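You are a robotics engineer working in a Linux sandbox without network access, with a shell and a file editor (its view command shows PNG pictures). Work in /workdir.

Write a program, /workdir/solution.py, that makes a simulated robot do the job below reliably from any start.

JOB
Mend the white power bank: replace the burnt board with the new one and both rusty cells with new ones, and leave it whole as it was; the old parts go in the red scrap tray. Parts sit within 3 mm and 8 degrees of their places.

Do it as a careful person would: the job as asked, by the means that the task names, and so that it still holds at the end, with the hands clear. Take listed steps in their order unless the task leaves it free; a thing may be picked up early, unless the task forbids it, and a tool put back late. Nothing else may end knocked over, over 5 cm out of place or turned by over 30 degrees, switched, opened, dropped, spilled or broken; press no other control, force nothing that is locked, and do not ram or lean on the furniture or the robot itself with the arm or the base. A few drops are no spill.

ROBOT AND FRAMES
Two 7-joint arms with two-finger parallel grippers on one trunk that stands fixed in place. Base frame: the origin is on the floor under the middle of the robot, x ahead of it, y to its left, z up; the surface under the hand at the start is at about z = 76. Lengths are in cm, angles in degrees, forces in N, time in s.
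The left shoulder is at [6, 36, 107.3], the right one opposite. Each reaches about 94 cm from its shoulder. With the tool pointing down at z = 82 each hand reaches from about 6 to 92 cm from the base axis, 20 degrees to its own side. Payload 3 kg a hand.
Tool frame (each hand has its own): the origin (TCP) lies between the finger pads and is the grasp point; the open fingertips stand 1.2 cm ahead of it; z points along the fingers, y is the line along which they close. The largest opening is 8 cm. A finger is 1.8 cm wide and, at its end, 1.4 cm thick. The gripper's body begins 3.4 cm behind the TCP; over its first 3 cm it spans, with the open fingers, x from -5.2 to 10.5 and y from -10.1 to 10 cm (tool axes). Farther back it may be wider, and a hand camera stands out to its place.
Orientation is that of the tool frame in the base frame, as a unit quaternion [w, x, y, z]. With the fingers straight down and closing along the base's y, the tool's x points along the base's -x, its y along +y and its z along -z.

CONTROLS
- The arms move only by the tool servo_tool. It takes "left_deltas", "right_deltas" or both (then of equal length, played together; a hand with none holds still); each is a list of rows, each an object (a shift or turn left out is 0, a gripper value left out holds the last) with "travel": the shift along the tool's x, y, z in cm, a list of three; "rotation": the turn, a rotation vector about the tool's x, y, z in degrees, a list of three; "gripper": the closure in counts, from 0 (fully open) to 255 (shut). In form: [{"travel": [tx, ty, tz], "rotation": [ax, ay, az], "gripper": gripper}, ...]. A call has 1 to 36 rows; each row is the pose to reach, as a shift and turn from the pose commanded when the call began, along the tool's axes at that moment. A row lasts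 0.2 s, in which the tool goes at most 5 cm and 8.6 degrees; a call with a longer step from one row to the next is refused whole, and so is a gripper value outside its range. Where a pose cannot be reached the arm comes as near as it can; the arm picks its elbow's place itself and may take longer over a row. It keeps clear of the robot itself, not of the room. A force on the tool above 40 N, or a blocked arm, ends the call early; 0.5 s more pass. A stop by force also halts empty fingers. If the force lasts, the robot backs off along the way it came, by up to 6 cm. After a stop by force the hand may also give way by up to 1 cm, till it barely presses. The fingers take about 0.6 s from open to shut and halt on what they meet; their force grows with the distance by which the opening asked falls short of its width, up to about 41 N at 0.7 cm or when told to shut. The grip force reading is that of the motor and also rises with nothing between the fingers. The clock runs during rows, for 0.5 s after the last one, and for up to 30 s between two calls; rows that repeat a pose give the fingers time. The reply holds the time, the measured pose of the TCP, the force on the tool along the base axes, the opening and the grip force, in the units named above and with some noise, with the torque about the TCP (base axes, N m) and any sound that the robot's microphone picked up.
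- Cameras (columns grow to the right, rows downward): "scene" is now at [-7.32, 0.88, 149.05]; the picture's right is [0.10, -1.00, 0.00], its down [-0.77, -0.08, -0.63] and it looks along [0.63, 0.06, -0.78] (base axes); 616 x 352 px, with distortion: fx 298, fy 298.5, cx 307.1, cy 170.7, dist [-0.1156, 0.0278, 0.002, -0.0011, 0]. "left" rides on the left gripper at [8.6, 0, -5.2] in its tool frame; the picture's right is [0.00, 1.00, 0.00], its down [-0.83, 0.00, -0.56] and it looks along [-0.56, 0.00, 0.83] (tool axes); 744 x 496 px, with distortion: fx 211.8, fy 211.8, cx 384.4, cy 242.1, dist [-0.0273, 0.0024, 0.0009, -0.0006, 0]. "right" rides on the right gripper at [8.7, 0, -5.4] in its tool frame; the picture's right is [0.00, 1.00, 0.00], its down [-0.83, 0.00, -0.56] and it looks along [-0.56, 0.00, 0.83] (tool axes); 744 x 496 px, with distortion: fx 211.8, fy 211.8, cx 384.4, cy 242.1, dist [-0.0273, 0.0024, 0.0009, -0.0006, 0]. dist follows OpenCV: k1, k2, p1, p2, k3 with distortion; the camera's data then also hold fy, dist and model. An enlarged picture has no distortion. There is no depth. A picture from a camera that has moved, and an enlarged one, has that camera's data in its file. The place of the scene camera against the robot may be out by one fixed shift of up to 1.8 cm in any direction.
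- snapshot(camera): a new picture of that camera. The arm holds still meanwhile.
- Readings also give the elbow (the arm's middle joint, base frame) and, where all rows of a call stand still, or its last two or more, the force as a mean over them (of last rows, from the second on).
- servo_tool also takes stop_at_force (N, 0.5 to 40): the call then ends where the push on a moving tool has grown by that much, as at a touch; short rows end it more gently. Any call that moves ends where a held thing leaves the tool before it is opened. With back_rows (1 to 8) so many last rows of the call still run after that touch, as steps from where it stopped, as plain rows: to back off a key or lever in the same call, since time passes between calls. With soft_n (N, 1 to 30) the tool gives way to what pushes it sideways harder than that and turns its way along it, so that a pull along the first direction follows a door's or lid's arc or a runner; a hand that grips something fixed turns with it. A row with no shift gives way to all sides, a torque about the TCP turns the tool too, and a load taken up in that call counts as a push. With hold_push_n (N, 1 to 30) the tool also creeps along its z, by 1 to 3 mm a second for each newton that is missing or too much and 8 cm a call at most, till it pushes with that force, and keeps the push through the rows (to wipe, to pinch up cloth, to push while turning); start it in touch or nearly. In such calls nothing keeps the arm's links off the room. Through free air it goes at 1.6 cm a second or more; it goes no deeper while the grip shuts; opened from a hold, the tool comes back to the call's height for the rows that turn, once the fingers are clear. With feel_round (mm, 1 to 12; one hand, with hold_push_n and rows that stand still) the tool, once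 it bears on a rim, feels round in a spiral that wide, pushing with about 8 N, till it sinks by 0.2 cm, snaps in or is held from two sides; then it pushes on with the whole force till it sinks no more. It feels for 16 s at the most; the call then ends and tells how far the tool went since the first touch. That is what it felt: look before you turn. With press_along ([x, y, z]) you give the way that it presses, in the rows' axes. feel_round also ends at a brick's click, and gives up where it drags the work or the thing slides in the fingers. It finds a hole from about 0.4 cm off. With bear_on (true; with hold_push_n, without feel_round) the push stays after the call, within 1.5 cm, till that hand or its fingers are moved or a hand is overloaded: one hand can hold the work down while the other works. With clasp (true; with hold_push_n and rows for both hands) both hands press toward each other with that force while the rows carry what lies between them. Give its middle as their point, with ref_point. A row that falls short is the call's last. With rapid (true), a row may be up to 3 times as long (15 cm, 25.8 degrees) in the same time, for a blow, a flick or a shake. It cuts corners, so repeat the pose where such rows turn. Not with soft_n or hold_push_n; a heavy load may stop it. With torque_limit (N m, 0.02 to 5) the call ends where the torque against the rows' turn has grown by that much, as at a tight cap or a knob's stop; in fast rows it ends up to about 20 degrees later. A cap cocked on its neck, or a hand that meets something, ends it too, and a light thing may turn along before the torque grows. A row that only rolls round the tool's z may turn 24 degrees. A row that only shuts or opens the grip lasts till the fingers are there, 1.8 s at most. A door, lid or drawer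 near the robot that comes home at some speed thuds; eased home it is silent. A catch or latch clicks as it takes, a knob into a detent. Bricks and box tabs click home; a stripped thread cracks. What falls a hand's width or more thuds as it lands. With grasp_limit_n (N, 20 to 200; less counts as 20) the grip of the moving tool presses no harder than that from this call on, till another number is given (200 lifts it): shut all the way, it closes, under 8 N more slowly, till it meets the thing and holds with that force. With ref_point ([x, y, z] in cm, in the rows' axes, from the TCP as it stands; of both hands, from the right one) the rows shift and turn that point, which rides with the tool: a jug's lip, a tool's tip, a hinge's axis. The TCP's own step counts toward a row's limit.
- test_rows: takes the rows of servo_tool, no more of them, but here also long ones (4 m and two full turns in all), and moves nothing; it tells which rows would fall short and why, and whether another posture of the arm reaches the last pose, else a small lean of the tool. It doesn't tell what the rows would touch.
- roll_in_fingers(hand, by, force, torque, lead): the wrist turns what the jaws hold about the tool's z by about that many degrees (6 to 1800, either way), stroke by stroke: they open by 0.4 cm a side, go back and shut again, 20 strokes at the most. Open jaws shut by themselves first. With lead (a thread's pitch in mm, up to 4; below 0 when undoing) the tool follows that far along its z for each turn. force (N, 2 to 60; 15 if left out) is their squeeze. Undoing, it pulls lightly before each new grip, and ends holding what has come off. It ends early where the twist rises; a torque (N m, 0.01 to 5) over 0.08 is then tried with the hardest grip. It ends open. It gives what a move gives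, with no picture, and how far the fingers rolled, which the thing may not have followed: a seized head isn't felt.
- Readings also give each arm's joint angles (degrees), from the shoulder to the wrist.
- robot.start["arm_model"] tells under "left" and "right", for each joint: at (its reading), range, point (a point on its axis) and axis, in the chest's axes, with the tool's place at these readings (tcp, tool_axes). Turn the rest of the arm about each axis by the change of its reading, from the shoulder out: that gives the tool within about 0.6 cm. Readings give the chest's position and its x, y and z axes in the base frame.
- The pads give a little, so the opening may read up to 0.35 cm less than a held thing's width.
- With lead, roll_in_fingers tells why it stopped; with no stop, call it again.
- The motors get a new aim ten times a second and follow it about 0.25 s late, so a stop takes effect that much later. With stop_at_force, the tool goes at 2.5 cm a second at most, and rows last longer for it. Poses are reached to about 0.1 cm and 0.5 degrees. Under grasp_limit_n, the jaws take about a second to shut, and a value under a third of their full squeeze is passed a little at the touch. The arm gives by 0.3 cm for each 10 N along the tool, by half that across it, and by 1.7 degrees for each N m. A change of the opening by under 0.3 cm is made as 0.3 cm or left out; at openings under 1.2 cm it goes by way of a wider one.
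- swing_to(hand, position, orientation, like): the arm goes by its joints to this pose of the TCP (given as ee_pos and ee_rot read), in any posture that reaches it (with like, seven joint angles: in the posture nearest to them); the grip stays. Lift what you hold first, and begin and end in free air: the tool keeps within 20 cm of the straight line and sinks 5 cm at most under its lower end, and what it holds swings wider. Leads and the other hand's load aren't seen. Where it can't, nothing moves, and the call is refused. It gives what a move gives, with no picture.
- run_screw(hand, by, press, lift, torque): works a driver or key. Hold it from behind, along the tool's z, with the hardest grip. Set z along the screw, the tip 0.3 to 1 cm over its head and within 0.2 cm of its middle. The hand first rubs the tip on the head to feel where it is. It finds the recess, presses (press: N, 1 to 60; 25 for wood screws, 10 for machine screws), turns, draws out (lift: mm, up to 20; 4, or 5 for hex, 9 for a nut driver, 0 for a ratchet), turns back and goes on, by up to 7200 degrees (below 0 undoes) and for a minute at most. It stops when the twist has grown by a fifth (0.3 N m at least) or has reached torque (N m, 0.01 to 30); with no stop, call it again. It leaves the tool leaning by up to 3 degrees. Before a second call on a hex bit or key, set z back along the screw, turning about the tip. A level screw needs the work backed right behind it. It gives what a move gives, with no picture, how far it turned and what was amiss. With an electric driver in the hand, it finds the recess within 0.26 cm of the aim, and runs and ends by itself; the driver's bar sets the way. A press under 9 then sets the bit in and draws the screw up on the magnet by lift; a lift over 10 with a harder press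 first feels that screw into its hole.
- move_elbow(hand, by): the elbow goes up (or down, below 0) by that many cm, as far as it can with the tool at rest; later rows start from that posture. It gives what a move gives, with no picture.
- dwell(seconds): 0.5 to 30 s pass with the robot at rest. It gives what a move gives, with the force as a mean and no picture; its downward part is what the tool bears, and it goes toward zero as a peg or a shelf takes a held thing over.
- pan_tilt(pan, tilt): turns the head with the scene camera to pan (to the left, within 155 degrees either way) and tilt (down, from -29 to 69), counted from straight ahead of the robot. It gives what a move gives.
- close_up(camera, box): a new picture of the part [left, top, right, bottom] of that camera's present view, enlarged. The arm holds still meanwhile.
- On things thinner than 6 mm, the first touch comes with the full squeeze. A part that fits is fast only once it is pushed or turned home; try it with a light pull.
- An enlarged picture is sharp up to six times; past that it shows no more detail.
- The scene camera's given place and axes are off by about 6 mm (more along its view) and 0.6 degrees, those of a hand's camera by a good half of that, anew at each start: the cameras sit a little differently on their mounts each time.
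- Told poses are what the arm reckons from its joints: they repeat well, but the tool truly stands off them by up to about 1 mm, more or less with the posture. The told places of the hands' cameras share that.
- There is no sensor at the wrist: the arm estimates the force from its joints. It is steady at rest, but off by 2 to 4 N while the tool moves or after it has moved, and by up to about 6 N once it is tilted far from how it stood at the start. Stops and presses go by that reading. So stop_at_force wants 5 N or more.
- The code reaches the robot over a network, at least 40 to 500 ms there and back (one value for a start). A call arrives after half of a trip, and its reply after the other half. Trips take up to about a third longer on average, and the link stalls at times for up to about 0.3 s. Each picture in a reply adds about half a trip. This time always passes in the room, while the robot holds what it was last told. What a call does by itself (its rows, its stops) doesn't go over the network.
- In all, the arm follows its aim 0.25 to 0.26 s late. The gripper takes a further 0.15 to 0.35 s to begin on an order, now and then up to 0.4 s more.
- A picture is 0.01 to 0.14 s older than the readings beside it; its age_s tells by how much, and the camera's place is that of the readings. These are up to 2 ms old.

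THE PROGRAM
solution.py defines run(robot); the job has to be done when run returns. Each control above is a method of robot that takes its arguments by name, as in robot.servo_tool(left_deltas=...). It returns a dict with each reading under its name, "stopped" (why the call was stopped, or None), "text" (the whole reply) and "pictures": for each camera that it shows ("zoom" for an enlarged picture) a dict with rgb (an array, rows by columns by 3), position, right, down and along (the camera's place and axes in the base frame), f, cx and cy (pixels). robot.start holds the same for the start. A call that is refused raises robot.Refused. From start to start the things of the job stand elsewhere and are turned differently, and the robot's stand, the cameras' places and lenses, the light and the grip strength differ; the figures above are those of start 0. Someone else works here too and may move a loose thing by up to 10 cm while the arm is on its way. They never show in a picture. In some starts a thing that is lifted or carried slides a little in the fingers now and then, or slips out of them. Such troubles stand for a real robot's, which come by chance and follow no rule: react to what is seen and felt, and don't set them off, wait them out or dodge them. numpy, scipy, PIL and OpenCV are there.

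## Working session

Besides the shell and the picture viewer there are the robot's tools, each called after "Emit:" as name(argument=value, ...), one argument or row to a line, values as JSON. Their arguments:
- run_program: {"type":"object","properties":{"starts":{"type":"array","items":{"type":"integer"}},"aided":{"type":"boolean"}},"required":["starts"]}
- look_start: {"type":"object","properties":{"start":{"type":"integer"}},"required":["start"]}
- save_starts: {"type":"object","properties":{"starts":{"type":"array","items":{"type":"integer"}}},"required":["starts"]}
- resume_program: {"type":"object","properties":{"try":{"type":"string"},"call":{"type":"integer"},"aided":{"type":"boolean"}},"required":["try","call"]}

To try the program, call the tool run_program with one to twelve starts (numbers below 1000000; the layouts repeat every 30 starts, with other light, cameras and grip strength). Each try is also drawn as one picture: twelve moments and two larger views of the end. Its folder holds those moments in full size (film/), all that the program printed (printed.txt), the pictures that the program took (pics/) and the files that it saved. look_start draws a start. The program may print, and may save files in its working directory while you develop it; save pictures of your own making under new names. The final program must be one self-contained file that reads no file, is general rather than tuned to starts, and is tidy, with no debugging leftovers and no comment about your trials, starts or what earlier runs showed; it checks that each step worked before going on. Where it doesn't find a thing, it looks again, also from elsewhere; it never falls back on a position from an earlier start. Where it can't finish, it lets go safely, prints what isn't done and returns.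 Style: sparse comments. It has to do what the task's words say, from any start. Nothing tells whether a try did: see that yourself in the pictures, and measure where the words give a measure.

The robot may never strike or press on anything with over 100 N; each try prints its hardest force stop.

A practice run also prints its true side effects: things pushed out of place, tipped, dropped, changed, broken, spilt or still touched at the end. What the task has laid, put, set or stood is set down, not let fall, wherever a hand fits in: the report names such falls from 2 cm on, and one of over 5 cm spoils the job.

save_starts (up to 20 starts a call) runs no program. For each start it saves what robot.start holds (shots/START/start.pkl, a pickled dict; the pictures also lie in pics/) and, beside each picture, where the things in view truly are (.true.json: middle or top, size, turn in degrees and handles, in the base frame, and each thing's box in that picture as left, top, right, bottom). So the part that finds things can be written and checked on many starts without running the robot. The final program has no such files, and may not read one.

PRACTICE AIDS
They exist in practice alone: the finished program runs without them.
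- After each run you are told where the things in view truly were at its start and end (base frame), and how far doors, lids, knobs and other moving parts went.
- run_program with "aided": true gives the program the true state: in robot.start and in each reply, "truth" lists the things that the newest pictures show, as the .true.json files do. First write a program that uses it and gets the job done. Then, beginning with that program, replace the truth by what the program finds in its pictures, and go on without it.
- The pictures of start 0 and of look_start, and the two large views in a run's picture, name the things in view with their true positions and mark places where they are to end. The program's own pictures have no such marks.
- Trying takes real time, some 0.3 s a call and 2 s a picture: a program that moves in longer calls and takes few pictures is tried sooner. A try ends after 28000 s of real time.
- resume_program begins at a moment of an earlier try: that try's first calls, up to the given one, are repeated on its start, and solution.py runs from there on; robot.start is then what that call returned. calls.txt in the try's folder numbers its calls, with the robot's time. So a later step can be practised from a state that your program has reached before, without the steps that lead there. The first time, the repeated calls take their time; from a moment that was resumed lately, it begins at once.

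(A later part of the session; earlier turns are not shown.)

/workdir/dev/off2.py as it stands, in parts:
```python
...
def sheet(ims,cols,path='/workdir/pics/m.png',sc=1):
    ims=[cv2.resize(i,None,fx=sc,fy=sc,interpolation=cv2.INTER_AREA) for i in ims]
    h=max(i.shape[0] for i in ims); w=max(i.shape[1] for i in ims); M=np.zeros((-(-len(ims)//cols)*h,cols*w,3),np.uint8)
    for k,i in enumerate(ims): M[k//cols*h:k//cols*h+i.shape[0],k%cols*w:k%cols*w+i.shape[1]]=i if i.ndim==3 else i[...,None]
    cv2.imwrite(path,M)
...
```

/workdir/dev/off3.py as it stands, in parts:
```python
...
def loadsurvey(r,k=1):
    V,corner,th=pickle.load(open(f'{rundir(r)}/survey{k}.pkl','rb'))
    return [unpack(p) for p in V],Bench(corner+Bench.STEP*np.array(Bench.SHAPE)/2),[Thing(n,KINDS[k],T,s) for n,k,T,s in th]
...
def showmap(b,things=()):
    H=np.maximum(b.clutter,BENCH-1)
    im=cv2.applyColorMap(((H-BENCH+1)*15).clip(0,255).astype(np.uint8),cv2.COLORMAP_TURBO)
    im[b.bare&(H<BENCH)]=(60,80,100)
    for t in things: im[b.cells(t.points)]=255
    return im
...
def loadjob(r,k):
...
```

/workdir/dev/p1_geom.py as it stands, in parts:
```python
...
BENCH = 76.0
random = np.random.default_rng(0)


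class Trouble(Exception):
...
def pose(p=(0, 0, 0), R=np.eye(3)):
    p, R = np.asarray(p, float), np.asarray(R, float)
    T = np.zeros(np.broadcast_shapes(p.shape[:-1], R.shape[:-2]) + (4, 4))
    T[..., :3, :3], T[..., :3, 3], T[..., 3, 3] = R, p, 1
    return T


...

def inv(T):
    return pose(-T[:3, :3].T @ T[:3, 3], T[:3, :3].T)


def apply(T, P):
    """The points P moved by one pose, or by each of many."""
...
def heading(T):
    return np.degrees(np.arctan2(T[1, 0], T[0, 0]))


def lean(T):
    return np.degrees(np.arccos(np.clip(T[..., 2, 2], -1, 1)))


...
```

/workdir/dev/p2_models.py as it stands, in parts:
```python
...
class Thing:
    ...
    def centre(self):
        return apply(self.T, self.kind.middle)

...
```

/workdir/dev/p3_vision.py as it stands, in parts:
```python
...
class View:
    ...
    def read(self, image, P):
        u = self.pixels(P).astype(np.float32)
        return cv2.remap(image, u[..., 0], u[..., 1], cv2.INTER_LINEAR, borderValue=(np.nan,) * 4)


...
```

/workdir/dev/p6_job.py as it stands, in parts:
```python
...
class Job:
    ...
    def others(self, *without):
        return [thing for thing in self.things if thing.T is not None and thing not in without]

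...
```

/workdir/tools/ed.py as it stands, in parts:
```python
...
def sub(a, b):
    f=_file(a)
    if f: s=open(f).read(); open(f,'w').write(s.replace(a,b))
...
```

```bash
cd /workdir && for s in 31 49 54 48; do echo == $s; awk '/STEP 12/{f=1} f' runs/022_start$s/log.txt | cut -c1-200 | head -42; done
```

```text
== 31
[285 484s] STEP 12 putting the shell back  (real 697s)
[287 484s]   plan shell left (array([-0. , -6.6,  0. ,  0. ]), 2.85) [ 35.97   6.08  82.56   0.23   0.11 -89.98]
[290 489s]     fit105 SHELL v1 sp0.40 share 0.99 d [ 0.   -0.04  0.03  0.04 -0.04  0.02] at [35.92  6.1  75.99] h-90.0 l0.2
[292 491s]     fit106 SHELL v2 sp0.40 share 0.98 d [-0.01  0.02 -0.02  0.15  0.02 -0.01] at [35.95  6.11 75.96] h-90.0 l0.2
[295 498s]   picked shell w 2.85 hold [-0.02  0.   -0.07  0.   -0.24  0.  ]
[296 498s]   choose (array([ 49.97,   6.04,  86.06,   0.  ,   0.  , -89.93]), 'lean 0')
[299 503s]     fit107 SHELL v1 sp0.05 share 0.96 d [-0.04 -0.    0.01 -0.12  0.17  0.1 ] at [49.88  5.99 87.86] h-89.9 l0.1
[299 503s]     fit108 SHELL v1 sp0.40 share 0.95 d [-0.04 -0.    0.02 -0.12  0.18  0.1 ] at [49.88  5.99 87.86] h-89.9 l0.1
[299 503s]   hold True [-0.06 -0.   -0.06 -0.12 -0.08  0.1 ] w 2.85
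[302 507s]     fit109 SHELL v1 sp0.05 share 0.96 d [-0.   -0.    0.   -0.12  0.01  0.09] at [49.88  6.01 87.85] h-89.9 l0.1
[302 507s]     fit110 SHELL v1 sp0.40 share 0.96 d [-0.   -0.    0.   -0.12  0.01  0.09] at [49.88  6.01 87.85] h-89.9 l0.1
[302 507s]   hold True [-0.06 -0.   -0.06 -0.12 -0.07  0.09] w 2.85
[302 507s]     fit111 BANK v1 sp0.10 share 0.84 d [-0.04 -0.01  0.01  0.   -0.   -0.03] at [49.95  6.12 75.94] h-90.0 l0.0
[305 510s]     fit112 SHELL v1 sp0.05 share 0.93 d [ 0.   -0.    0.   -0.12  0.01  0.08] at [49.94  6.12 87.53] h-89.9 l0.1
[305 510s]     fit113 SHELL v1 sp0.40 share 0.93 d [ 0.   -0.    0.   -0.12  0.01  0.08] at [49.94  6.12 87.53] h-89.9 l0.1
[305 510s]   hold True [-0.06 -0.   -0.06 -0.12 -0.05  0.08] w 2.85
[305 510s]     fit114 BANK v1 sp0.10 share 0.86 d [-0.01  0.01  0.03 -0.   -0.   -0.03] at [49.96  6.13 75.97] h-90.0 l0.0
[310 521s]   settled [-0.04 -0.04  0.05 -0.14  0.11 -0.09]
[315 542s]     servo_tool {'stop_at_force': 6} STOP: stopped in row 17 (left hand): the force on the tool changed by as much as was asked; the commanded pose now lies on the row's line, as far along a
[315 542s]   lower short 0.08 [-0.09  0.   -0.08 -0.06  0.03 -0.09]
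[318 545s]     fit115 BANK v1 sp0.10 share 0.62 d [-0.17 -0.02  0.17 -0.05  0.   -0.22] at [49.94  6.3  76.12] h-90.2 l0.0
[318 545s]     fit116 BANK v1 sp0.30 share 0.78 d [-0.21  0.01  0.39  0.   -0.26  0.03] at [49.97  6.33 76.34] h-89.9 l0.0
[318 545s]     fit117 SHELL v1 sp0.10 share 0.43 d [-0.09  0.09  0.02 -0.21  0.12  0.02] at [50.05  6.43 79.86] h-89.9 l0.0
[318 545s]     fit118 SHELL v1 sp0.20 share 0.72 d [-0.6  -0.05  0.51 -1.08 -1.09  0.2 ] at [49.85  6.89 80.34] h-89.7 l0.0
[318 545s]   seated False [-0.53 -0.12  0.36 -1.08 -1.09  0.2 ]
[318 545s]   LOST shell in seat line 1321
[318 545s]   RECOVER shell loose
[321 551s]     fit119 BANK v1 sp0.50 share 0.57 d [ 0.99 -0.35  0.11 -0.   -0.01 -0.03] at [49.6   5.29 76.38] h-90.0 l0.0
[321 551s]     fit120 BANK v1 sp1.00 share 0.57 d [ 0.73 -0.51  0.71 -0.13 -0.01 -0.04] at [49.43  5.56 76.97] h-90.0 l0.0
[321 551s]     fit121 SHELL v1 sp0.10 share 0.36 d [-0.01  0.12  0.49 -0.34 -0.03  0.01] at [49.72  5.3  79.8 ] h-89.9 l0.0
[321 551s]     fit122 SHELL v1 sp0.20 share 0.35 d [-0.02  0.13  0.46 -0.6  -0.07  0.03] at [49.71  5.31 79.77] h-89.9 l0.0
[321 551s]   seated False [-1.22  0.2   0.2  -1.06 -1.05  0.24]
[349 588s]     likeness TRAY [1.11]
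[349 588s]     find SHELL 0.37 (array([ 46.39, -17.87,  80.48]), 'h79 l16')
[374 623s]     likeness TRAY [1.07]
[374 623s]     find SHELL 0.91 (array([22.65, 18.23, 80.68]), 'h90 l15')
[399 665s]     likeness TRAY [1.11]
[399 665s]     find SHELL 0.92 (array([22.65, 18.18, 80.66]), 'h89 l15')
[426 711s]     likeness TRAY [1.11]
[426 711s]     find SHELL 0.84 (array([28.45, 44.42, 80.22]), 'h90 l15')
[426 711s] Traceback (most recent call last):
  File "solution.py", line 1578, in g
== 49
[314 543s] STEP 12 putting the shell back  (real 768s)
[316 543s]   plan shell right (array([  -0. ,   -6.6,   -0. , -180. ]), 2.85) [ 54.   -39.98  82.58   0.07   0.05  89.98]
[319 549s]     fit106 SHELL v1 sp0.40 share 0.97 d [ 0.05 -0.02 -0.02  0.16  0.14 -0.01] at [ 53.98 -40.01  75.95] h-90.0 l0.2
[321 551s]     fit107 SHELL v2 sp0.40 share 0.95 d [-0.    0.02  0.03  0.08 -0.14 -0.02] at [ 54.   -40.02  75.98] h-90.0 l0.2
[325 561s]   settled [-0.01  0.03  0.11  0.08  0.08 -0.05]
[327 564s]   picked shell w 2.84 hold [ 0.01  0.   -0.12  0.   -0.08  0.  ]
[328 564s]   choose (array([59.97, -3.97, 86.04, -0.74,  0.05, 89.96]), 'lean 1')
[331 569s]     fit108 SHELL v1 sp0.05 share 0.97 d [-0.02 -0.01  0.04  0.01  0.04 -0.  ] at [59.94 -4.04 87.97] h-90.3 l0.5
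[331 569s]     fit109 SHELL v1 sp0.40 share 0.97 d [-0.03 -0.01  0.04  0.01  0.03  0.  ] at [59.95 -4.03 87.97] h-90.3 l0.5
[331 569s]   hold True [-0.02 -0.01 -0.08  0.01 -0.04 -0.  ] w 2.84
[334 573s]     fit110 SHELL v1 sp0.05 share 0.96 d [-0.   -0.01  0.   -0.    0.   -0.01] at [59.94 -4.07 87.89] h-90.3 l0.5
[334 573s]     fit111 SHELL v1 sp0.40 share 0.96 d [-0.   -0.01  0.   -0.    0.   -0.01] at [59.94 -4.07 87.89] h-90.3 l0.5
[334 573s]   hold True [-0.02 -0.01 -0.08 -0.   -0.04 -0.01] w 2.84
[334 573s]     fit112 BANK v1 sp0.10 share 0.84 d [ 0.01  0.02  0.01 -0.   -0.    0.01] at [59.99 -4.   75.98] h-90.0 l1.3
[337 577s]     fit113 SHELL v1 sp0.05 share 0.93 d [ 0.   -0.01 -0.    0.    0.   -0.  ] at [60.02 -4.2  87.61] h-90.3 l1.8
[337 577s]     fit114 SHELL v1 sp0.40 share 0.93 d [ 0.   -0.01 -0.    0.    0.   -0.  ] at [60.02 -4.2  87.61] h-90.3 l1.8
[337 577s]   hold True [-0.02 -0.01 -0.08  0.   -0.04 -0.  ] w 2.84
[337 577s]     fit115 BANK v1 sp0.10 share 0.85 d [ 0.01  0.    0.01 -0.   -0.    0.03] at [60.   -4.01 75.99] h-90.0 l2.8
[338 580s]   settled [ 0.03 -0.01  0.03  0.01 -0.05  0.1 ]
[343 601s]     servo_tool {'stop_at_force': 6} STOP: stopped in row 18 (right hand): the force on the tool changed by as much as was asked; the commanded pose now lies on the row's line, as far along 
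[343 601s]   lower short 0.13 [ 0.05  0.02 -0.13  0.01 -0.05  0.1 ]
[346 605s]     fit116 BANK v1 sp0.10 share 0.85 d [ 0.07 -0.01  0.07 -0.    0.03 -0.01] at [59.98 -4.08 76.08] h-90.0 l6.4
[346 605s]     fit117 SHELL v1 sp0.10 share 0.56 d [ 0.24  0.07  0.03 -0.33 -0.56 -0.35] at [60.04 -4.36 79.83] h-90.4 l14.2
[346 605s]     fit118 SHELL v1 sp0.20 share 0.85 d [ 0.18 -0.    0.42 -0.66  1.8  -0.09] at [59.94 -4.15 80.23] h-90.2 l14.3
[346 605s]   seated False [ 0.07 -0.05  0.57 -0.66  1.8  -0.09]
[346 605s]   LOST shell in seat line 1321
[346 605s]   RECOVER shell loose
[348 609s]     fit119 BANK v1 sp0.50 share 0.85 d [ 0.28 -0.22  0.36 -0.05 -0.01  0.06] at [59.76 -4.37 76.53] h-90.0 l14.1
[348 609s]     fit120 SHELL v1 sp0.10 share 0.35 d [-0.02  0.18 -0.27 -0.34 -0.04  0.01] at [59.94 -4.35 80.34] h-90.1 l31.0
[348 609s]     fit121 SHELL v1 sp0.20 share 0.34 d [ 0.04  0.18 -0.27 -0.28  0.07  0.08] at [59.94 -4.41 80.35] h-90.1 l31.0
[348 609s]   seated False [-0.19  0.17  0.26 -0.61  1.82 -0.16]
[375 646s]     likeness TRAY [1.19]
[375 646s]     find SHELL 0.41 (array([ 62.64, -27.95,  79.88]), 'h-48 l0')
[400 683s]     likeness TRAY [1.14]
[400 683s]     find SHELL 1.21 (array([33.33,  7.6 , 80.38]), 'h-95 l18')
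[402 683s]   plan shell right (array([  -0. ,   -6.6,   -0. , -180. ]), 2.85) [34.13  7.32 83.01  5.74 16.98 85.35]
[405 704s]     fit122 SHELL v1 sp0.40 share 0.40 d [ 0.05  0.62  0.92 -0.08 -5.8   4.55] at [33.04  7.41 77.39] h-89.2 l17.3
[405 704s]     fit123 SHELL v1 sp0.20 share 0.31 d [-0.3   0.51  0.16 -2.08 -1.94  3.09] at [32.63  8.1  76.79] h-91.7 l19.6
[405 704s]     fit124 SHELL v1 sp0.40 share 0.55 d [ 0.02  1.04  0.86  5.87 -5.79  3.94] at [33.82  7.4  77.12] h-90.0 l11.4
[405 704s]     fit125 SHELL v1 sp0.80 share 0.45 d [ -0.29   1.09   0.57   6.65 -11.48   3.37] at [33.84  7.34 76.87] h-89.2 l12.4
[407 706s]     fit126 SHELL v2 sp0.40 share 0.07 d [-0.6  -0.18  0.5  -0.4  -2.85 -1.38] at [33.71  7.81 77.66] h-90.8 l12.2
[407 706s]     fit127 SHELL v2 sp0.20 share 0.03 d [0.15 0.   0.02 0.08 0.66 0.09] at [33.83  7.29 77.14] h-90.1 l11.3
== 54
[369 547s] STEP 12 putting the shell back  (real 785s)
[371 547s]   plan shell left (array([  -0. ,   -6.6,   -0. , -180. ]), 2.85) [ 36.11   0.06  82.57  -0.02  -0.17 -90.03]
[374 550s]     fit112 SHELL v1 sp0.40 share 0.97 d [ 0.02 -0.01 -0.   -0.16 -0.34  0.16] at [36.15  0.1  75.97] h90.1 l0.5
[376 552s]     fit113 SHELL v2 sp0.40 share 0.97 d [-0.01  0.01 -0.    0.27  0.25 -0.01] at [36.12  0.07 75.97] h90.1 l0.1
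[379 559s]   picked shell w 2.86 hold [ 0.01  0.    0.03  0.   -0.    0.  ]
[380 559s]   choose (array([ 50.02,  -4.02,  86.22,   0.  ,  -0.  , -89.86]), 'lean 0')
[383 562s]     fit114 SHELL v1 sp0.05 share 0.94 d [ 0.01 -0.   -0.01  0.24  0.09 -0.03] at [49.96 -4.   88.  ] h90.2 l0.5
[383 562s]     fit115 SHELL v1 sp0.40 share 0.94 d [ 0.01 -0.   -0.01  0.24  0.1  -0.03] at [49.96 -3.99 88.  ] h90.2 l0.5
[383 562s]   hold True [ 0.02 -0.    0.03  0.24  0.09 -0.03] w 2.86
[386 565s]     fit116 SHELL v1 sp0.05 share 0.96 d [ 0.    0.   -0.    0.25 -0.   -0.03] at [49.94 -3.98 87.91] h90.2 l0.5
[386 565s]     fit117 SHELL v1 sp0.40 share 0.96 d [ 0.    0.   -0.    0.25  0.   -0.03] at [49.94 -3.98 87.91] h90.2 l0.5
[386 565s]   hold True [ 0.02 -0.    0.02  0.25  0.09 -0.03] w 2.86
[386 565s]     fit118 BANK v1 sp0.10 share 0.82 d [ 0.01  0.02 -0.01 -0.    0.    0.02] at [50.01 -3.96 75.97] h90.2 l0.0
[389 569s]     fit119 SHELL v1 sp0.05 share 0.95 d [ 0.    0.   -0.    0.24 -0.01 -0.02] at [49.95 -3.96 87.61] h90.2 l0.5
[389 569s]     fit120 SHELL v1 sp0.40 share 0.95 d [ 0.    0.   -0.    0.24 -0.01 -0.02] at [49.95 -3.96 87.61] h90.2 l0.5
[389 569s]   hold True [ 0.02  0.    0.02  0.24  0.08 -0.02] w 2.86
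[389 569s]     fit121 BANK v1 sp0.10 share 0.79 d [-0.01 -0.01 -0.05 -0.    0.   -0.02] at [50.03 -3.97 75.91] h90.1 l0.0
[390 571s]   settled [ 0.01  0.02  0.04  0.04 -0.1   0.16]
[395 591s]     servo_tool {'stop_at_force': 6} STOP: stopped in row 18 (left hand): the force on the tool changed by as much as was asked; the commanded pose now lies on the row's line, as far along a
[395 591s]   lower short 0.12 [ 0.01  0.   -0.12  0.12 -0.02  0.16]
[398 594s]     fit122 BANK v1 sp0.10 share 0.48 d [-0.18  0.24 -0.02  0.02 -0.01  0.1 ] at [49.8  -4.15 75.87] h90.2 l0.0
[398 594s]     fit123 BANK v1 sp0.30 share 0.85 d [-0.33  0.01 -0.75 -0.06  0.15 -0.  ] at [50.03 -4.3  75.14] h90.1 l0.0
[398 594s]     fit124 SHELL v1 sp0.10 share 0.39 d [ 0.15  0.2   0.05 -0.47 -0.22 -0.64] at [49.87 -4.14 78.6 ] h89.5 l0.0
[398 594s]     fit125 SHELL v1 sp0.20 share 0.48 d [-0.63  0.39  0.3   0.75 -1.52  0.43] at [49.6  -4.78 78.85] h90.6 l0.0
[398 594s]   seated False [-0.51  0.45  0.06  0.75 -1.52  0.43]
[398 594s]   LOST shell in seat line 1321
[398 594s]   RECOVER shell loose
[401 602s]     fit126 BANK v1 sp0.50 share 0.49 d [ 0.36 -1.12 -0.03 -0.04 -0.    0.04] at [51.07 -3.97 74.98] h90.2 l0.0
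[401 602s]     fit127 BANK v1 sp1.00 share 0.50 d [ 1.46 -1.01  0.81 -0.28  0.01 -0.14] at [50.96 -2.93 75.81] h90.0 l0.0
[401 602s]     fit128 SHELL v1 sp0.10 share 0.30 d [ 0.07 -0.36  0.84 -0.17 -0.1  -0.93] at [51.34 -3.9  78.24] h89.1 l0.0
[401 602s]     fit129 SHELL v1 sp0.20 share 0.29 d [ 0.44 -0.38  0.82 -0.18 -0.86 -0.76] at [51.35 -3.51 78.22] h89.3 l0.0
[401 602s]   seated False [-1.13  2.18 -0.    0.76 -1.49  0.38]
[427 630s]     likeness TRAY [1.19]
[427 630s]     find SHELL 0.66 (array([ 41.94, -28.88,  80.55]), 'h122 l12')
[452 660s]     likeness TRAY [1.21]
[452 660s]     find SHELL 0.82 (array([28.03, 29.02, 80.59]), 'h-91 l18')
[477 695s]     likeness TRAY [1.19]
[477 695s]     find SHELL 0.83 (array([28.12, 29.57, 80.71]), 'h-93 l19')
[502 732s]     likeness TRAY [1.17]
[502 732s]     find SHELL 1.30 (array([21.77, 23.42, 80.2 ]), 'h88 l15')
[504 732s]   plan shell right (array([-0. , -6.6,  0. ,  0. ]), 2.85) [22.5  23.41 82.86  0.16 15.32 87.63]
[507 749s]     fit130 SHELL v1 sp0.40 share 0.40 d [-0.17  0.04 -0.38 -1.66  7.54  2.66] at [20.72 22.76 76.15] h92.2 l15.6
== 48
[323 529s] STEP 12 putting the shell back  (real 758s)
[325 529s]   plan shell left (array([  -0. ,   -6.6,   -0. , -180. ]), 2.85) [ 36.     7.08  82.53   0.12   0.09 -89.9 ]
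[328 533s]     fit105 SHELL v1 sp0.40 share 0.98 d [-0.02  0.01  0.02 -0.12  0.14 -0.04] at [35.99  7.07 75.95] h90.1 l0.0
[330 535s]     fit106 SHELL v2 sp0.40 share 0.99 d [ 0.01  0.   -0.01  0.09 -0.09  0.01] at [35.98  7.08 75.94] h90.1 l0.1
[333 542s]   picked shell w 2.86 hold [-0.03  0.    0.02  0.    0.08  0.  ]
[334 542s]   choose (array([ 49.96,  11.05,  86.13,   0.  ,   0.  , -89.98]), 'lean 0')
[337 546s]     fit107 SHELL v1 sp0.05 share 0.96 d [-0.01 -0.01 -0.01  0.27  0.11 -0.13] at [49.91 11.08 87.84] h90.2 l0.5
[337 546s]     fit108 SHELL v1 sp0.40 share 0.96 d [-0.01 -0.01 -0.01  0.27  0.12 -0.13] at [49.91 11.08 87.84] h90.2 l0.5
[337 546s]   hold True [-0.04 -0.01  0.01  0.27  0.19 -0.13] w 2.86
[340 549s]     fit109 SHELL v1 sp0.05 share 0.97 d [-0.   -0.01 -0.    0.27 -0.01 -0.14] at [49.92 11.04 87.81] h90.2 l0.5
[340 549s]     fit110 SHELL v1 sp0.40 share 0.97 d [-0.   -0.01 -0.    0.27 -0.01 -0.14] at [49.92 11.04 87.81] h90.2 l0.5
[340 549s]   hold True [-0.04 -0.01  0.01  0.27  0.18 -0.14] w 2.86
[340 549s]     fit111 BANK v1 sp0.10 share 0.85 d [-0.   -0.01 -0.    0.   -0.   -0.02] at [49.97 11.03 75.9 ] h90.0 l0.0
[343 553s]     fit112 SHELL v1 sp0.05 share 0.98 d [ 0.   -0.    0.    0.26  0.02 -0.13] at [49.92 11.05 87.48] h90.2 l0.5
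[343 553s]     fit113 SHELL v1 sp0.40 share 0.98 d [-0.   -0.    0.    0.26  0.02 -0.14] at [49.92 11.05 87.48] h90.2 l0.5
[343 553s]   hold True [-0.04 -0.    0.01  0.26  0.2  -0.13] w 2.86
[343 553s]     fit114 BANK v1 sp0.10 share 0.86 d [-0.03 -0.01 -0.05 -0.   -0.    0.01] at [49.97 11.01 75.85] h90.0 l0.0
[344 556s]   settled [-0.03 -0.02  0.01 -0.15  0.07  0.11]
[349 576s]     servo_tool {'stop_at_force': 6} STOP: stopped in row 17 (left hand): the force on the tool changed by as much as was asked; the commanded pose now lies on the row's line, as far along a
[349 576s]   lower short 0.20 [-0.02 -0.   -0.2  -0.07  0.15  0.11]
[352 579s]     fit115 BANK v1 sp0.10 share 0.53 d [-0.17 -0.13 -0.03 -0.03  0.01  0.11] at [50.1  10.84 75.82] h90.1 l0.0
[352 579s]     fit116 BANK v1 sp0.30 share 0.84 d [-0.27  0.01 -0.54 -0.   -0.07 -0.01] at [49.96 10.74 75.31] h90.0 l0.0
[352 579s]     fit117 SHELL v1 sp0.10 share 0.35 d [-0.06 -0.14 -0.03  0.19  0.3  -0.02] at [50.09 10.65 78.83] h90.0 l0.0
[352 579s]     fit118 SHELL v1 sp0.20 share 0.42 d [-0.37 -0.15 -0.19 -0.41 -0.12 -0.28] at [50.14 10.39 78.68] h89.7 l0.0
[352 579s]   seated False [-0.03 -0.02  0.21 -0.08 -0.11 -0.2 ]
[352 579s]   LOST shell in seat line 1321
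[352 579s]   RECOVER shell loose
[354 584s]     fit119 BANK v1 sp0.50 share 0.53 d [-0.78 -1.12 -0.27 -0.08  0.01 -0.05] at [51.02 10.   75.01] h90.0 l0.0
[354 584s]     fit120 BANK v1 sp1.00 share 0.53 d [-0.77 -1.13 -0.3  -0.25  0.03 -0.02] at [51.04 10.01 74.98] h90.0 l0.0
[354 584s]     fit121 SHELL v1 sp0.10 share 0.25 d [-0.29  0.36  0.08 -0.07 -0.27 -2.01] at [50.76  9.81 78.47] h88.0 l0.0
[354 584s]     fit122 SHELL v1 sp0.20 share 0.35 d [-0.3   0.93  0.23  0.5  -1.02  0.31] at [50.26  9.89 78.62] h90.4 l0.0
[354 584s]   seated False [ 0.93  1.38  0.46 -0.   -0.12 -0.15]
[381 618s]     likeness TRAY [1.13]
[381 618s]     find SHELL 0.36 (array([26.38, 43.57, 80.01]), 'h89 l0')
[406 650s]     likeness TRAY [1.09]
[406 650s]     find SHELL 1.12 (array([23.13, 18.33, 80.23]), 'h88 l17')
[409 666s]   plan shell right (array([-0. , -6.6,  0. ,  0. ]), 2.85) [23.95 18.35 82.86 -0.26 17.28 88.11]
[412 673s]     fit123 SHELL v1 sp0.40 share 0.39 d [ 0.49 -0.77  0.38  2.52  1.37  1.48] at [22.68 18.7  76.74] h90.1 l19.9
[412 673s]     fit124 SHELL v1 sp0.20 share 0.31 d [ 0.27  0.33 -0.05 -2.14  0.9   2.12] at [21.8  18.53 76.57] h90.5 l15.2
[412 673s]     fit125 SHELL v1 sp0.40 share 0.40 d [ 0.44 -0.86  0.21  1.46  2.86  1.45] at [22.79 18.54 76.53] h90.5 l19.0
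[412 673s]     fit126 SHELL v1 sp0.80 share 0.31 d [ 0.77 -0.58  0.18  4.12  9.08  0.66] at [22.36 18.47 76.7 ] h91.9 l23.5
[412 673s]   LOST shell in examine line 1053
```

```bash
cd /workdir && cat tools/ed.py dev/off3.py dev/t4.py; ls runs/022_start40 runs/022_start40/film runs/022_start59/film | grep -v '^fit'; ls shots | tr '\n' ' '
```

```text
import glob
def _file(a):
    fs=[f for f in sorted(glob.glob('/workdir/dev/p[1-9]_*.py'))+['/workdir/dev/dbg.py'] if a in open(f).read()]
    if len(fs)!=1 or open(fs[0]).read().count(a)!=1: print('!!! FAILED',len(fs),repr(a[:90])); return None
    return fs[0]
def sub(a, b):
    f=_file(a)
    if f: s=open(f).read(); open(f,'w').write(s.replace(a,b))
def between(a, b, new):
    f=_file(a)
    if f: s=open(f).read(); i=s.index(a); j=s.index(b,i+1); open(f,'w').write(s[:i]+new+s[j:])
import sys,json,glob,pickle,time,os
exec(open('/workdir/dev/off2.py').read())
KINDS={n:k for n,k in list(globals().items()) if isinstance(k,Kind)}
def sol(n): return KINDS[n].solids if isinstance(n,str) else fingers(n)
def unpack(p):
    return View({**p,'rgb':cv2.imdecode(p['jpg'],1)},p['T'],[(sol(n),t) for n,t in p['blockers']])
def rundir(r): return glob.glob(f'/workdir/runs/{r}')[0] if '_' in r else sorted(glob.glob(f'/workdir/runs/*_start{r}'))[-1]
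def loadsurvey(r,k=1):
    V,corner,th=pickle.load(open(f'{rundir(r)}/survey{k}.pkl','rb'))
    return [unpack(p) for p in V],Bench(corner+Bench.STEP*np.array(Bench.SHAPE)/2),[Thing(n,KINDS[k],T,s) for n,k,T,s in th]
def loadfit(r,k):
    V,name,T,centre,spread,bl,axes,T1=pickle.load(open(f'{rundir(r)}/fit{k:03d}.pkl','rb'))
    return [unpack(p) for p in V],KINDS[name].solids,T,centre,spread,[(sol(n),t) for n,t in bl],axes,T1
def showmap(b,things=()):
    H=np.maximum(b.clutter,BENCH-1)
    im=cv2.applyColorMap(((H-BENCH+1)*15).clip(0,255).astype(np.uint8),cv2.COLORMAP_TURBO)
    im[b.bare&(H<BENCH)]=(60,80,100)
    for t in things: im[b.cells(t.points)]=255
    return im
class FakeRobot:
    Refused=ValueError
    def __init__(s):
        s.start=pickle.load(open('/workdir/shots/0/start.pkl','rb'))
    def test_rows(s,**k): return {'text':''}
def loadjob(r,k):
    st=pickle.load(open(f'{rundir(r)}/state{k:02d}.pkl','rb')); job=Job(FakeRobot())
    for t,d in zip(job.things,st['things']): t.__dict__.update(d); t.kind=KINDS[d['kind']]
    job.bench=Bench.__new__(Bench); job.bench.__dict__.update(st['bench']); job.rusty=[job.slots[k] for k in st['rusty']]; job.litter,job.old_traces=st['litter'],st['traces']
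    job.first_views=[unpack(p) for p in st['first']]
    for a,(m,tm,aim,lens) in zip(job.arms,st['arms']):
        a.mount,a.told_mount,a.aim,a.lens=m,tm,aim,lens; a.at=aim
        if a.side==st['arm']: job.arm=a
    def use(arm): job.arm=arm
    job.use=use
    return job
exec(open('/workdir/dev/off3.py').read())
for r in ('31','32','48','40'):
    j=loadjob(r,3); j.litter=np.zeros((0,3)); j6=loadjob(r,6)
    for n in range(3):
        if n==0: th=j.burnt
        else:
            j6.litter=j.litter; j=j6; th=j.rusty[n-1]
        t=time.time(); g=j.plan(th,j.scrap_spots)
        j.arm.hold=inv(g.pose); j.arm.grip=g; G=j.choose(th,j.scrap_spots); th.T=G; L=apply(inv(j.tray.T),th.points); L[:,2]=2.3
        print(r,n,j.arm.side,untwist(inv(DOWN)@g.pose)[[0,4]],(th.centre-j.tray.centre).round(1),'h',heading(G).round(),'l',lean(G).round(),j.arm.stance(G@g.pose)[3:].round(),round(time.time()-t,1))
        j.litter=np.r_[j.litter,L]; th.T=None; th.state='scrapped'
runs/022_start40:
calls.txt
film
film.png
log.txt
pics
printed.txt
solution.py
state01.pkl
state02.pkl
state03.pkl
state04.pkl
state05.pkl
state06.pkl
state07.pkl
state08.pkl
state09.pkl
state10.pkl
state11.pkl
survey1.pkl

runs/022_start40/film:
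00_0s.png
01_25s.png
02_60s.png
03_83s.png
04_107s.png
05_138s.png
06_165s.png
07_207s.png
08_257s.png
09_319s.png
10_399s.png
11_472s.png

runs/022_start59/film:
00_0s.png
01_21s.png
02_32s.png
03_64s.png
04_84s.png
05_96s.png
06_118s.png
07_134s.png
08_157s.png
09_185s.png
10_210s.png
11_235s.png
0 1 10 11 12 13 14 15 16 17 18 19 2 20 21 22 23 24 25 26 27 28 29 3 4 5 6 7 8 9 
```

```bash
cd /workdir && python - <<'E'
exec(open('tools/ed.py').read())
sub('''def inv(T):
    return pose(-T[:3, :3].T @ T[:3, 3], T[:3, :3].T)


''','')
sub('''random = np.random.default_rng(0)
''','''random = np.random.default_rng(0)
inv = np.linalg.inv
''')
E
sed -i 's/np\.linalg\.inv(\(lens\|J\)/inv(\1/' dev/p3_vision.py; grep -n "linalg.inv" dev/p*.py; cat dev/off2.py | head -60
```

```text
dev/p1_geom.py:17:inv = np.linalg.inv
import sys,json,glob,pickle,time,os
for p in sorted(glob.glob('/workdir/dev/p[1-9]_*.py')): exec(compile(open(p).read(),p,'exec'))
np.set_printoptions(precision=3,suppress=True,linewidth=200)
def draw(v,items,scale=1,text=''):
    im=cv2.resize(v.rgb[:,:,::-1],None,fx=scale,fy=scale,interpolation=cv2.INTER_CUBIC)
    for solids,T in items:
        P,_=rims(v,solids,inv(v.T)@T,[i for i in items if i[0] is not solids])
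        for u in (v.pixels(apply(T,P))+0.5)*scale-0.5: cv2.circle(im,(int(u[0]*16),int(u[1]*16)),12,(255,0,255),-1,cv2.LINE_AA,4)
    cv2.putText(im,text,(4,14),0,0.5,(0,255,255),1)
    return im
def sheet(ims,cols,path='/workdir/pics/m.png',sc=1):
    ims=[cv2.resize(i,None,fx=sc,fy=sc,interpolation=cv2.INTER_AREA) for i in ims]
    h=max(i.shape[0] for i in ims); w=max(i.shape[1] for i in ims); M=np.zeros((-(-len(ims)//cols)*h,cols*w,3),np.uint8)
    for k,i in enumerate(ims): M[k//cols*h:k//cols*h+i.shape[0],k%cols*w:k%cols*w+i.shape[1]]=i if i.ndim==3 else i[...,None]
    cv2.imwrite(path,M)
def loadpic(path):
    j=json.load(open(path+'.json')); j['rgb']=cv2.imread(path+'.png')[:,:,::-1].copy(); return j
def truths(s):
    seen={}
    for c in ('scene','left','right'):
        for t in json.load(open(f'/workdir/shots/{s%30}/pics/000_{c}.true.json'))['things']: seen[(t['name'],tuple(t.get('centre',t.get('top'))))]=t
    return list(seen.values())
```

```bash
cd /workdir && cat > dev/t6.py <<'E'
exec(open('/workdir/dev/off3.py').read())
ims=[]
for r,k in (('022_start40',11),('022_start59',8)):
    j=loadjob(r,k)
    V,b,th=loadsurvey(r,1)
    im=cv2.resize(showmap(j.bench,j.others())[::-1,::-1],None,fx=2.4,fy=2.4,interpolation=0)
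    ims+= [V[3].rgb[:,:,::-1], im]
    for t in j.things: print(t.name,t.state,None if t.T is None else (t.centre.round(1),round(heading(t.T)),round(lean(t.T))))
sheet(ims,2)
E
python dev/t6.py; tail -30 runs/022_start40/log.txt | cut -c1-200; tail -30 runs/022_start59/log.txt | cut -c1-200
```

```text
power bank mounted (array([50. ,  1. , 78.1]), -90, 0)
shell loose (array([36.1,  5. , 79.8]), -90, 0)
burnt board scrapped None
spacer mounted (array([50. ,  1.1, 85.7]), -90, 0)
rusty cell scrapped None
cell mounted (array([50. ,  2.1, 82. ]), -90, 0)
rusty cell scrapped None
cell mounted (array([50. , -2.1, 82. ]), -90, 0)
scrap tray loose (array([50.1, 19.5, 76.9]), 90, 0)
new cell mounted (array([50. ,  4.2, 82. ]), 90, 0)
new cell mounted (array([50. , -0. , 82.1]), 90, 0)
new board loose (array([ 62.4, -21.8,  76.6]), -98, 0)
power bank mounted (array([60. , 10.9, 78.1]), 90, 0)
shell loose (array([ 50. , -19.1,  79.9]), 90, 0)
burnt board scrapped None
spacer loose (array([46. , 15. , 76.7]), 90, 0)
cell mounted (array([60. ,  7.7, 82. ]), 90, 0)
rusty cell scrapped None
cell mounted (array([60. , 11.9, 82. ]), 90, 0)
rusty cell scrapped None
scrap tray loose (array([60. , 29.6, 77.3]), -90, 0)
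new cell loose (array([54.7,  1.2, 77.3]), 114, 87)
new cell loose (array([70.5, -9. , 79.4]), -163, 0)
new board loose (array([49.1, -1.6, 76.6]), 125, 0)
[290 461s]   seated True [-0.02  0.01 -0.    0.01  0.3   0.12]
[290 461s] STEP 11 fitting the new board  (real 673s)
[292 464s]     fit092 BOARD v1 sp0.40 share 0.87 d [0.03 0.2  0.01 1.72 0.07 0.42] at [ 62.6  -21.82  76.02] h-98.0 l1.7
[295 468s]     fit093 BOARD v2 sp0.40 share 0.85 d [ 0.01  0.01 -0.03 -1.65  0.19 -0.01] at [ 62.6  -21.82  75.99] h-98.1 l0.3
[295 468s]   traces agree 0.44
[295 468s]   plan new board right None None
[295 468s]   plan new board right None None
[295 468s] Traceback (most recent call last):
  File "solution.py", line 1578, in g
    try: f()
         ~^^
  File "solution.py", line 1438, in <lambda>
    ('fitting the new board', lambda: self.mount(self.board)),
                                      ~~~~~~~~~~^^^^^^^^^^^^
  File "solution.py", line 1375, in mount
    self.persist(f'fitting the {thing.name}', lambda: thing.state == 'mounted'
    ~~~~~~~~~~~~^^^^^^^^^^^^^^^^^^^^^^^^^^^^^^^^^^^^^^^^^^^^^^^^^^^^^^^^^^^^^^
                 or self.take(thing, self.seats) and self.seat(thing))
                 ^^^^^^^^^^^^^^^^^^^^^^^^^^^^^^^^^^^^^^^^^^^^^^^^^^^^^
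  File "solution.py", line 1356, in persist
    if attempt():
       ~~~~~~~^^
  File "solution.py", line 1376, in <lambda>
    or self.take(thing, self.seats) and self.seat(thing))
       ~~~~~~~~~^^^^^^^^^^^^^^^^^^^
  File "solution.py", line 1232, in take
    raise Trouble(f'there is no way to take the {thing.name}')
<run_path>.Trouble: there is no way to take the new board

[296 472s] END
[147 226s] STEP 8 fitting the first new cell  (real 357s)
[149 228s]     fit037 CELL v1 sp0.40 share 0.96 d [-0.42 -0.02 -0.11  0.   -1.96 -0.21] at [56.33 -1.65 76.83] h-67.9 l88.7
[151 230s]     fit038 CELL v2 sp0.40 share 0.93 d [-0.11  0.01 -0.01 -0.05 -1.16  1.35] at [56.34 -1.65 76.78] h23.2 l89.8
[151 230s]   button_up True [11.68 -0.45 11.57]
[151 230s]   plan new cell left None None
[151 230s]   plan new cell left None None
[151 230s]   plan new cell left None None
[151 230s] Traceback (most recent call last):
  File "solution.py", line 1578, in g
    try: f()
         ~^^
  File "solution.py", line 1435, in <lambda>
    ('fitting the first new cell', lambda: self.mount(self.cells[0])),
                                           ~~~~~~~~~~^^^^^^^^^^^^^^^
  File "solution.py", line 1375, in mount
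    self.persist(f'fitting the {thing.name}', lambda: thing.state == 'mounted'
    ~~~~~~~~~~~~^^^^^^^^^^^^^^^^^^^^^^^^^^^^^^^^^^^^^^^^^^^^^^^^^^^^^^^^^^^^^^
                 or self.take(thing, self.seats) and self.seat(thing))
                 ^^^^^^^^^^^^^^^^^^^^^^^^^^^^^^^^^^^^^^^^^^^^^^^^^^^^^
  File "solution.py", line 1356, in persist
    if attempt():
       ~~~~~~~^^
  File "solution.py", line 1376, in <lambda>
    or self.take(thing, self.seats) and self.seat(thing))
       ~~~~~~~~~^^^^^^^^^^^^^^^^^^^
  File "solution.py", line 1232, in take
    raise Trouble(f'there is no way to take the {thing.name}')
<run_path>.Trouble: there is no way to take the new cell

[153 235s] END
```

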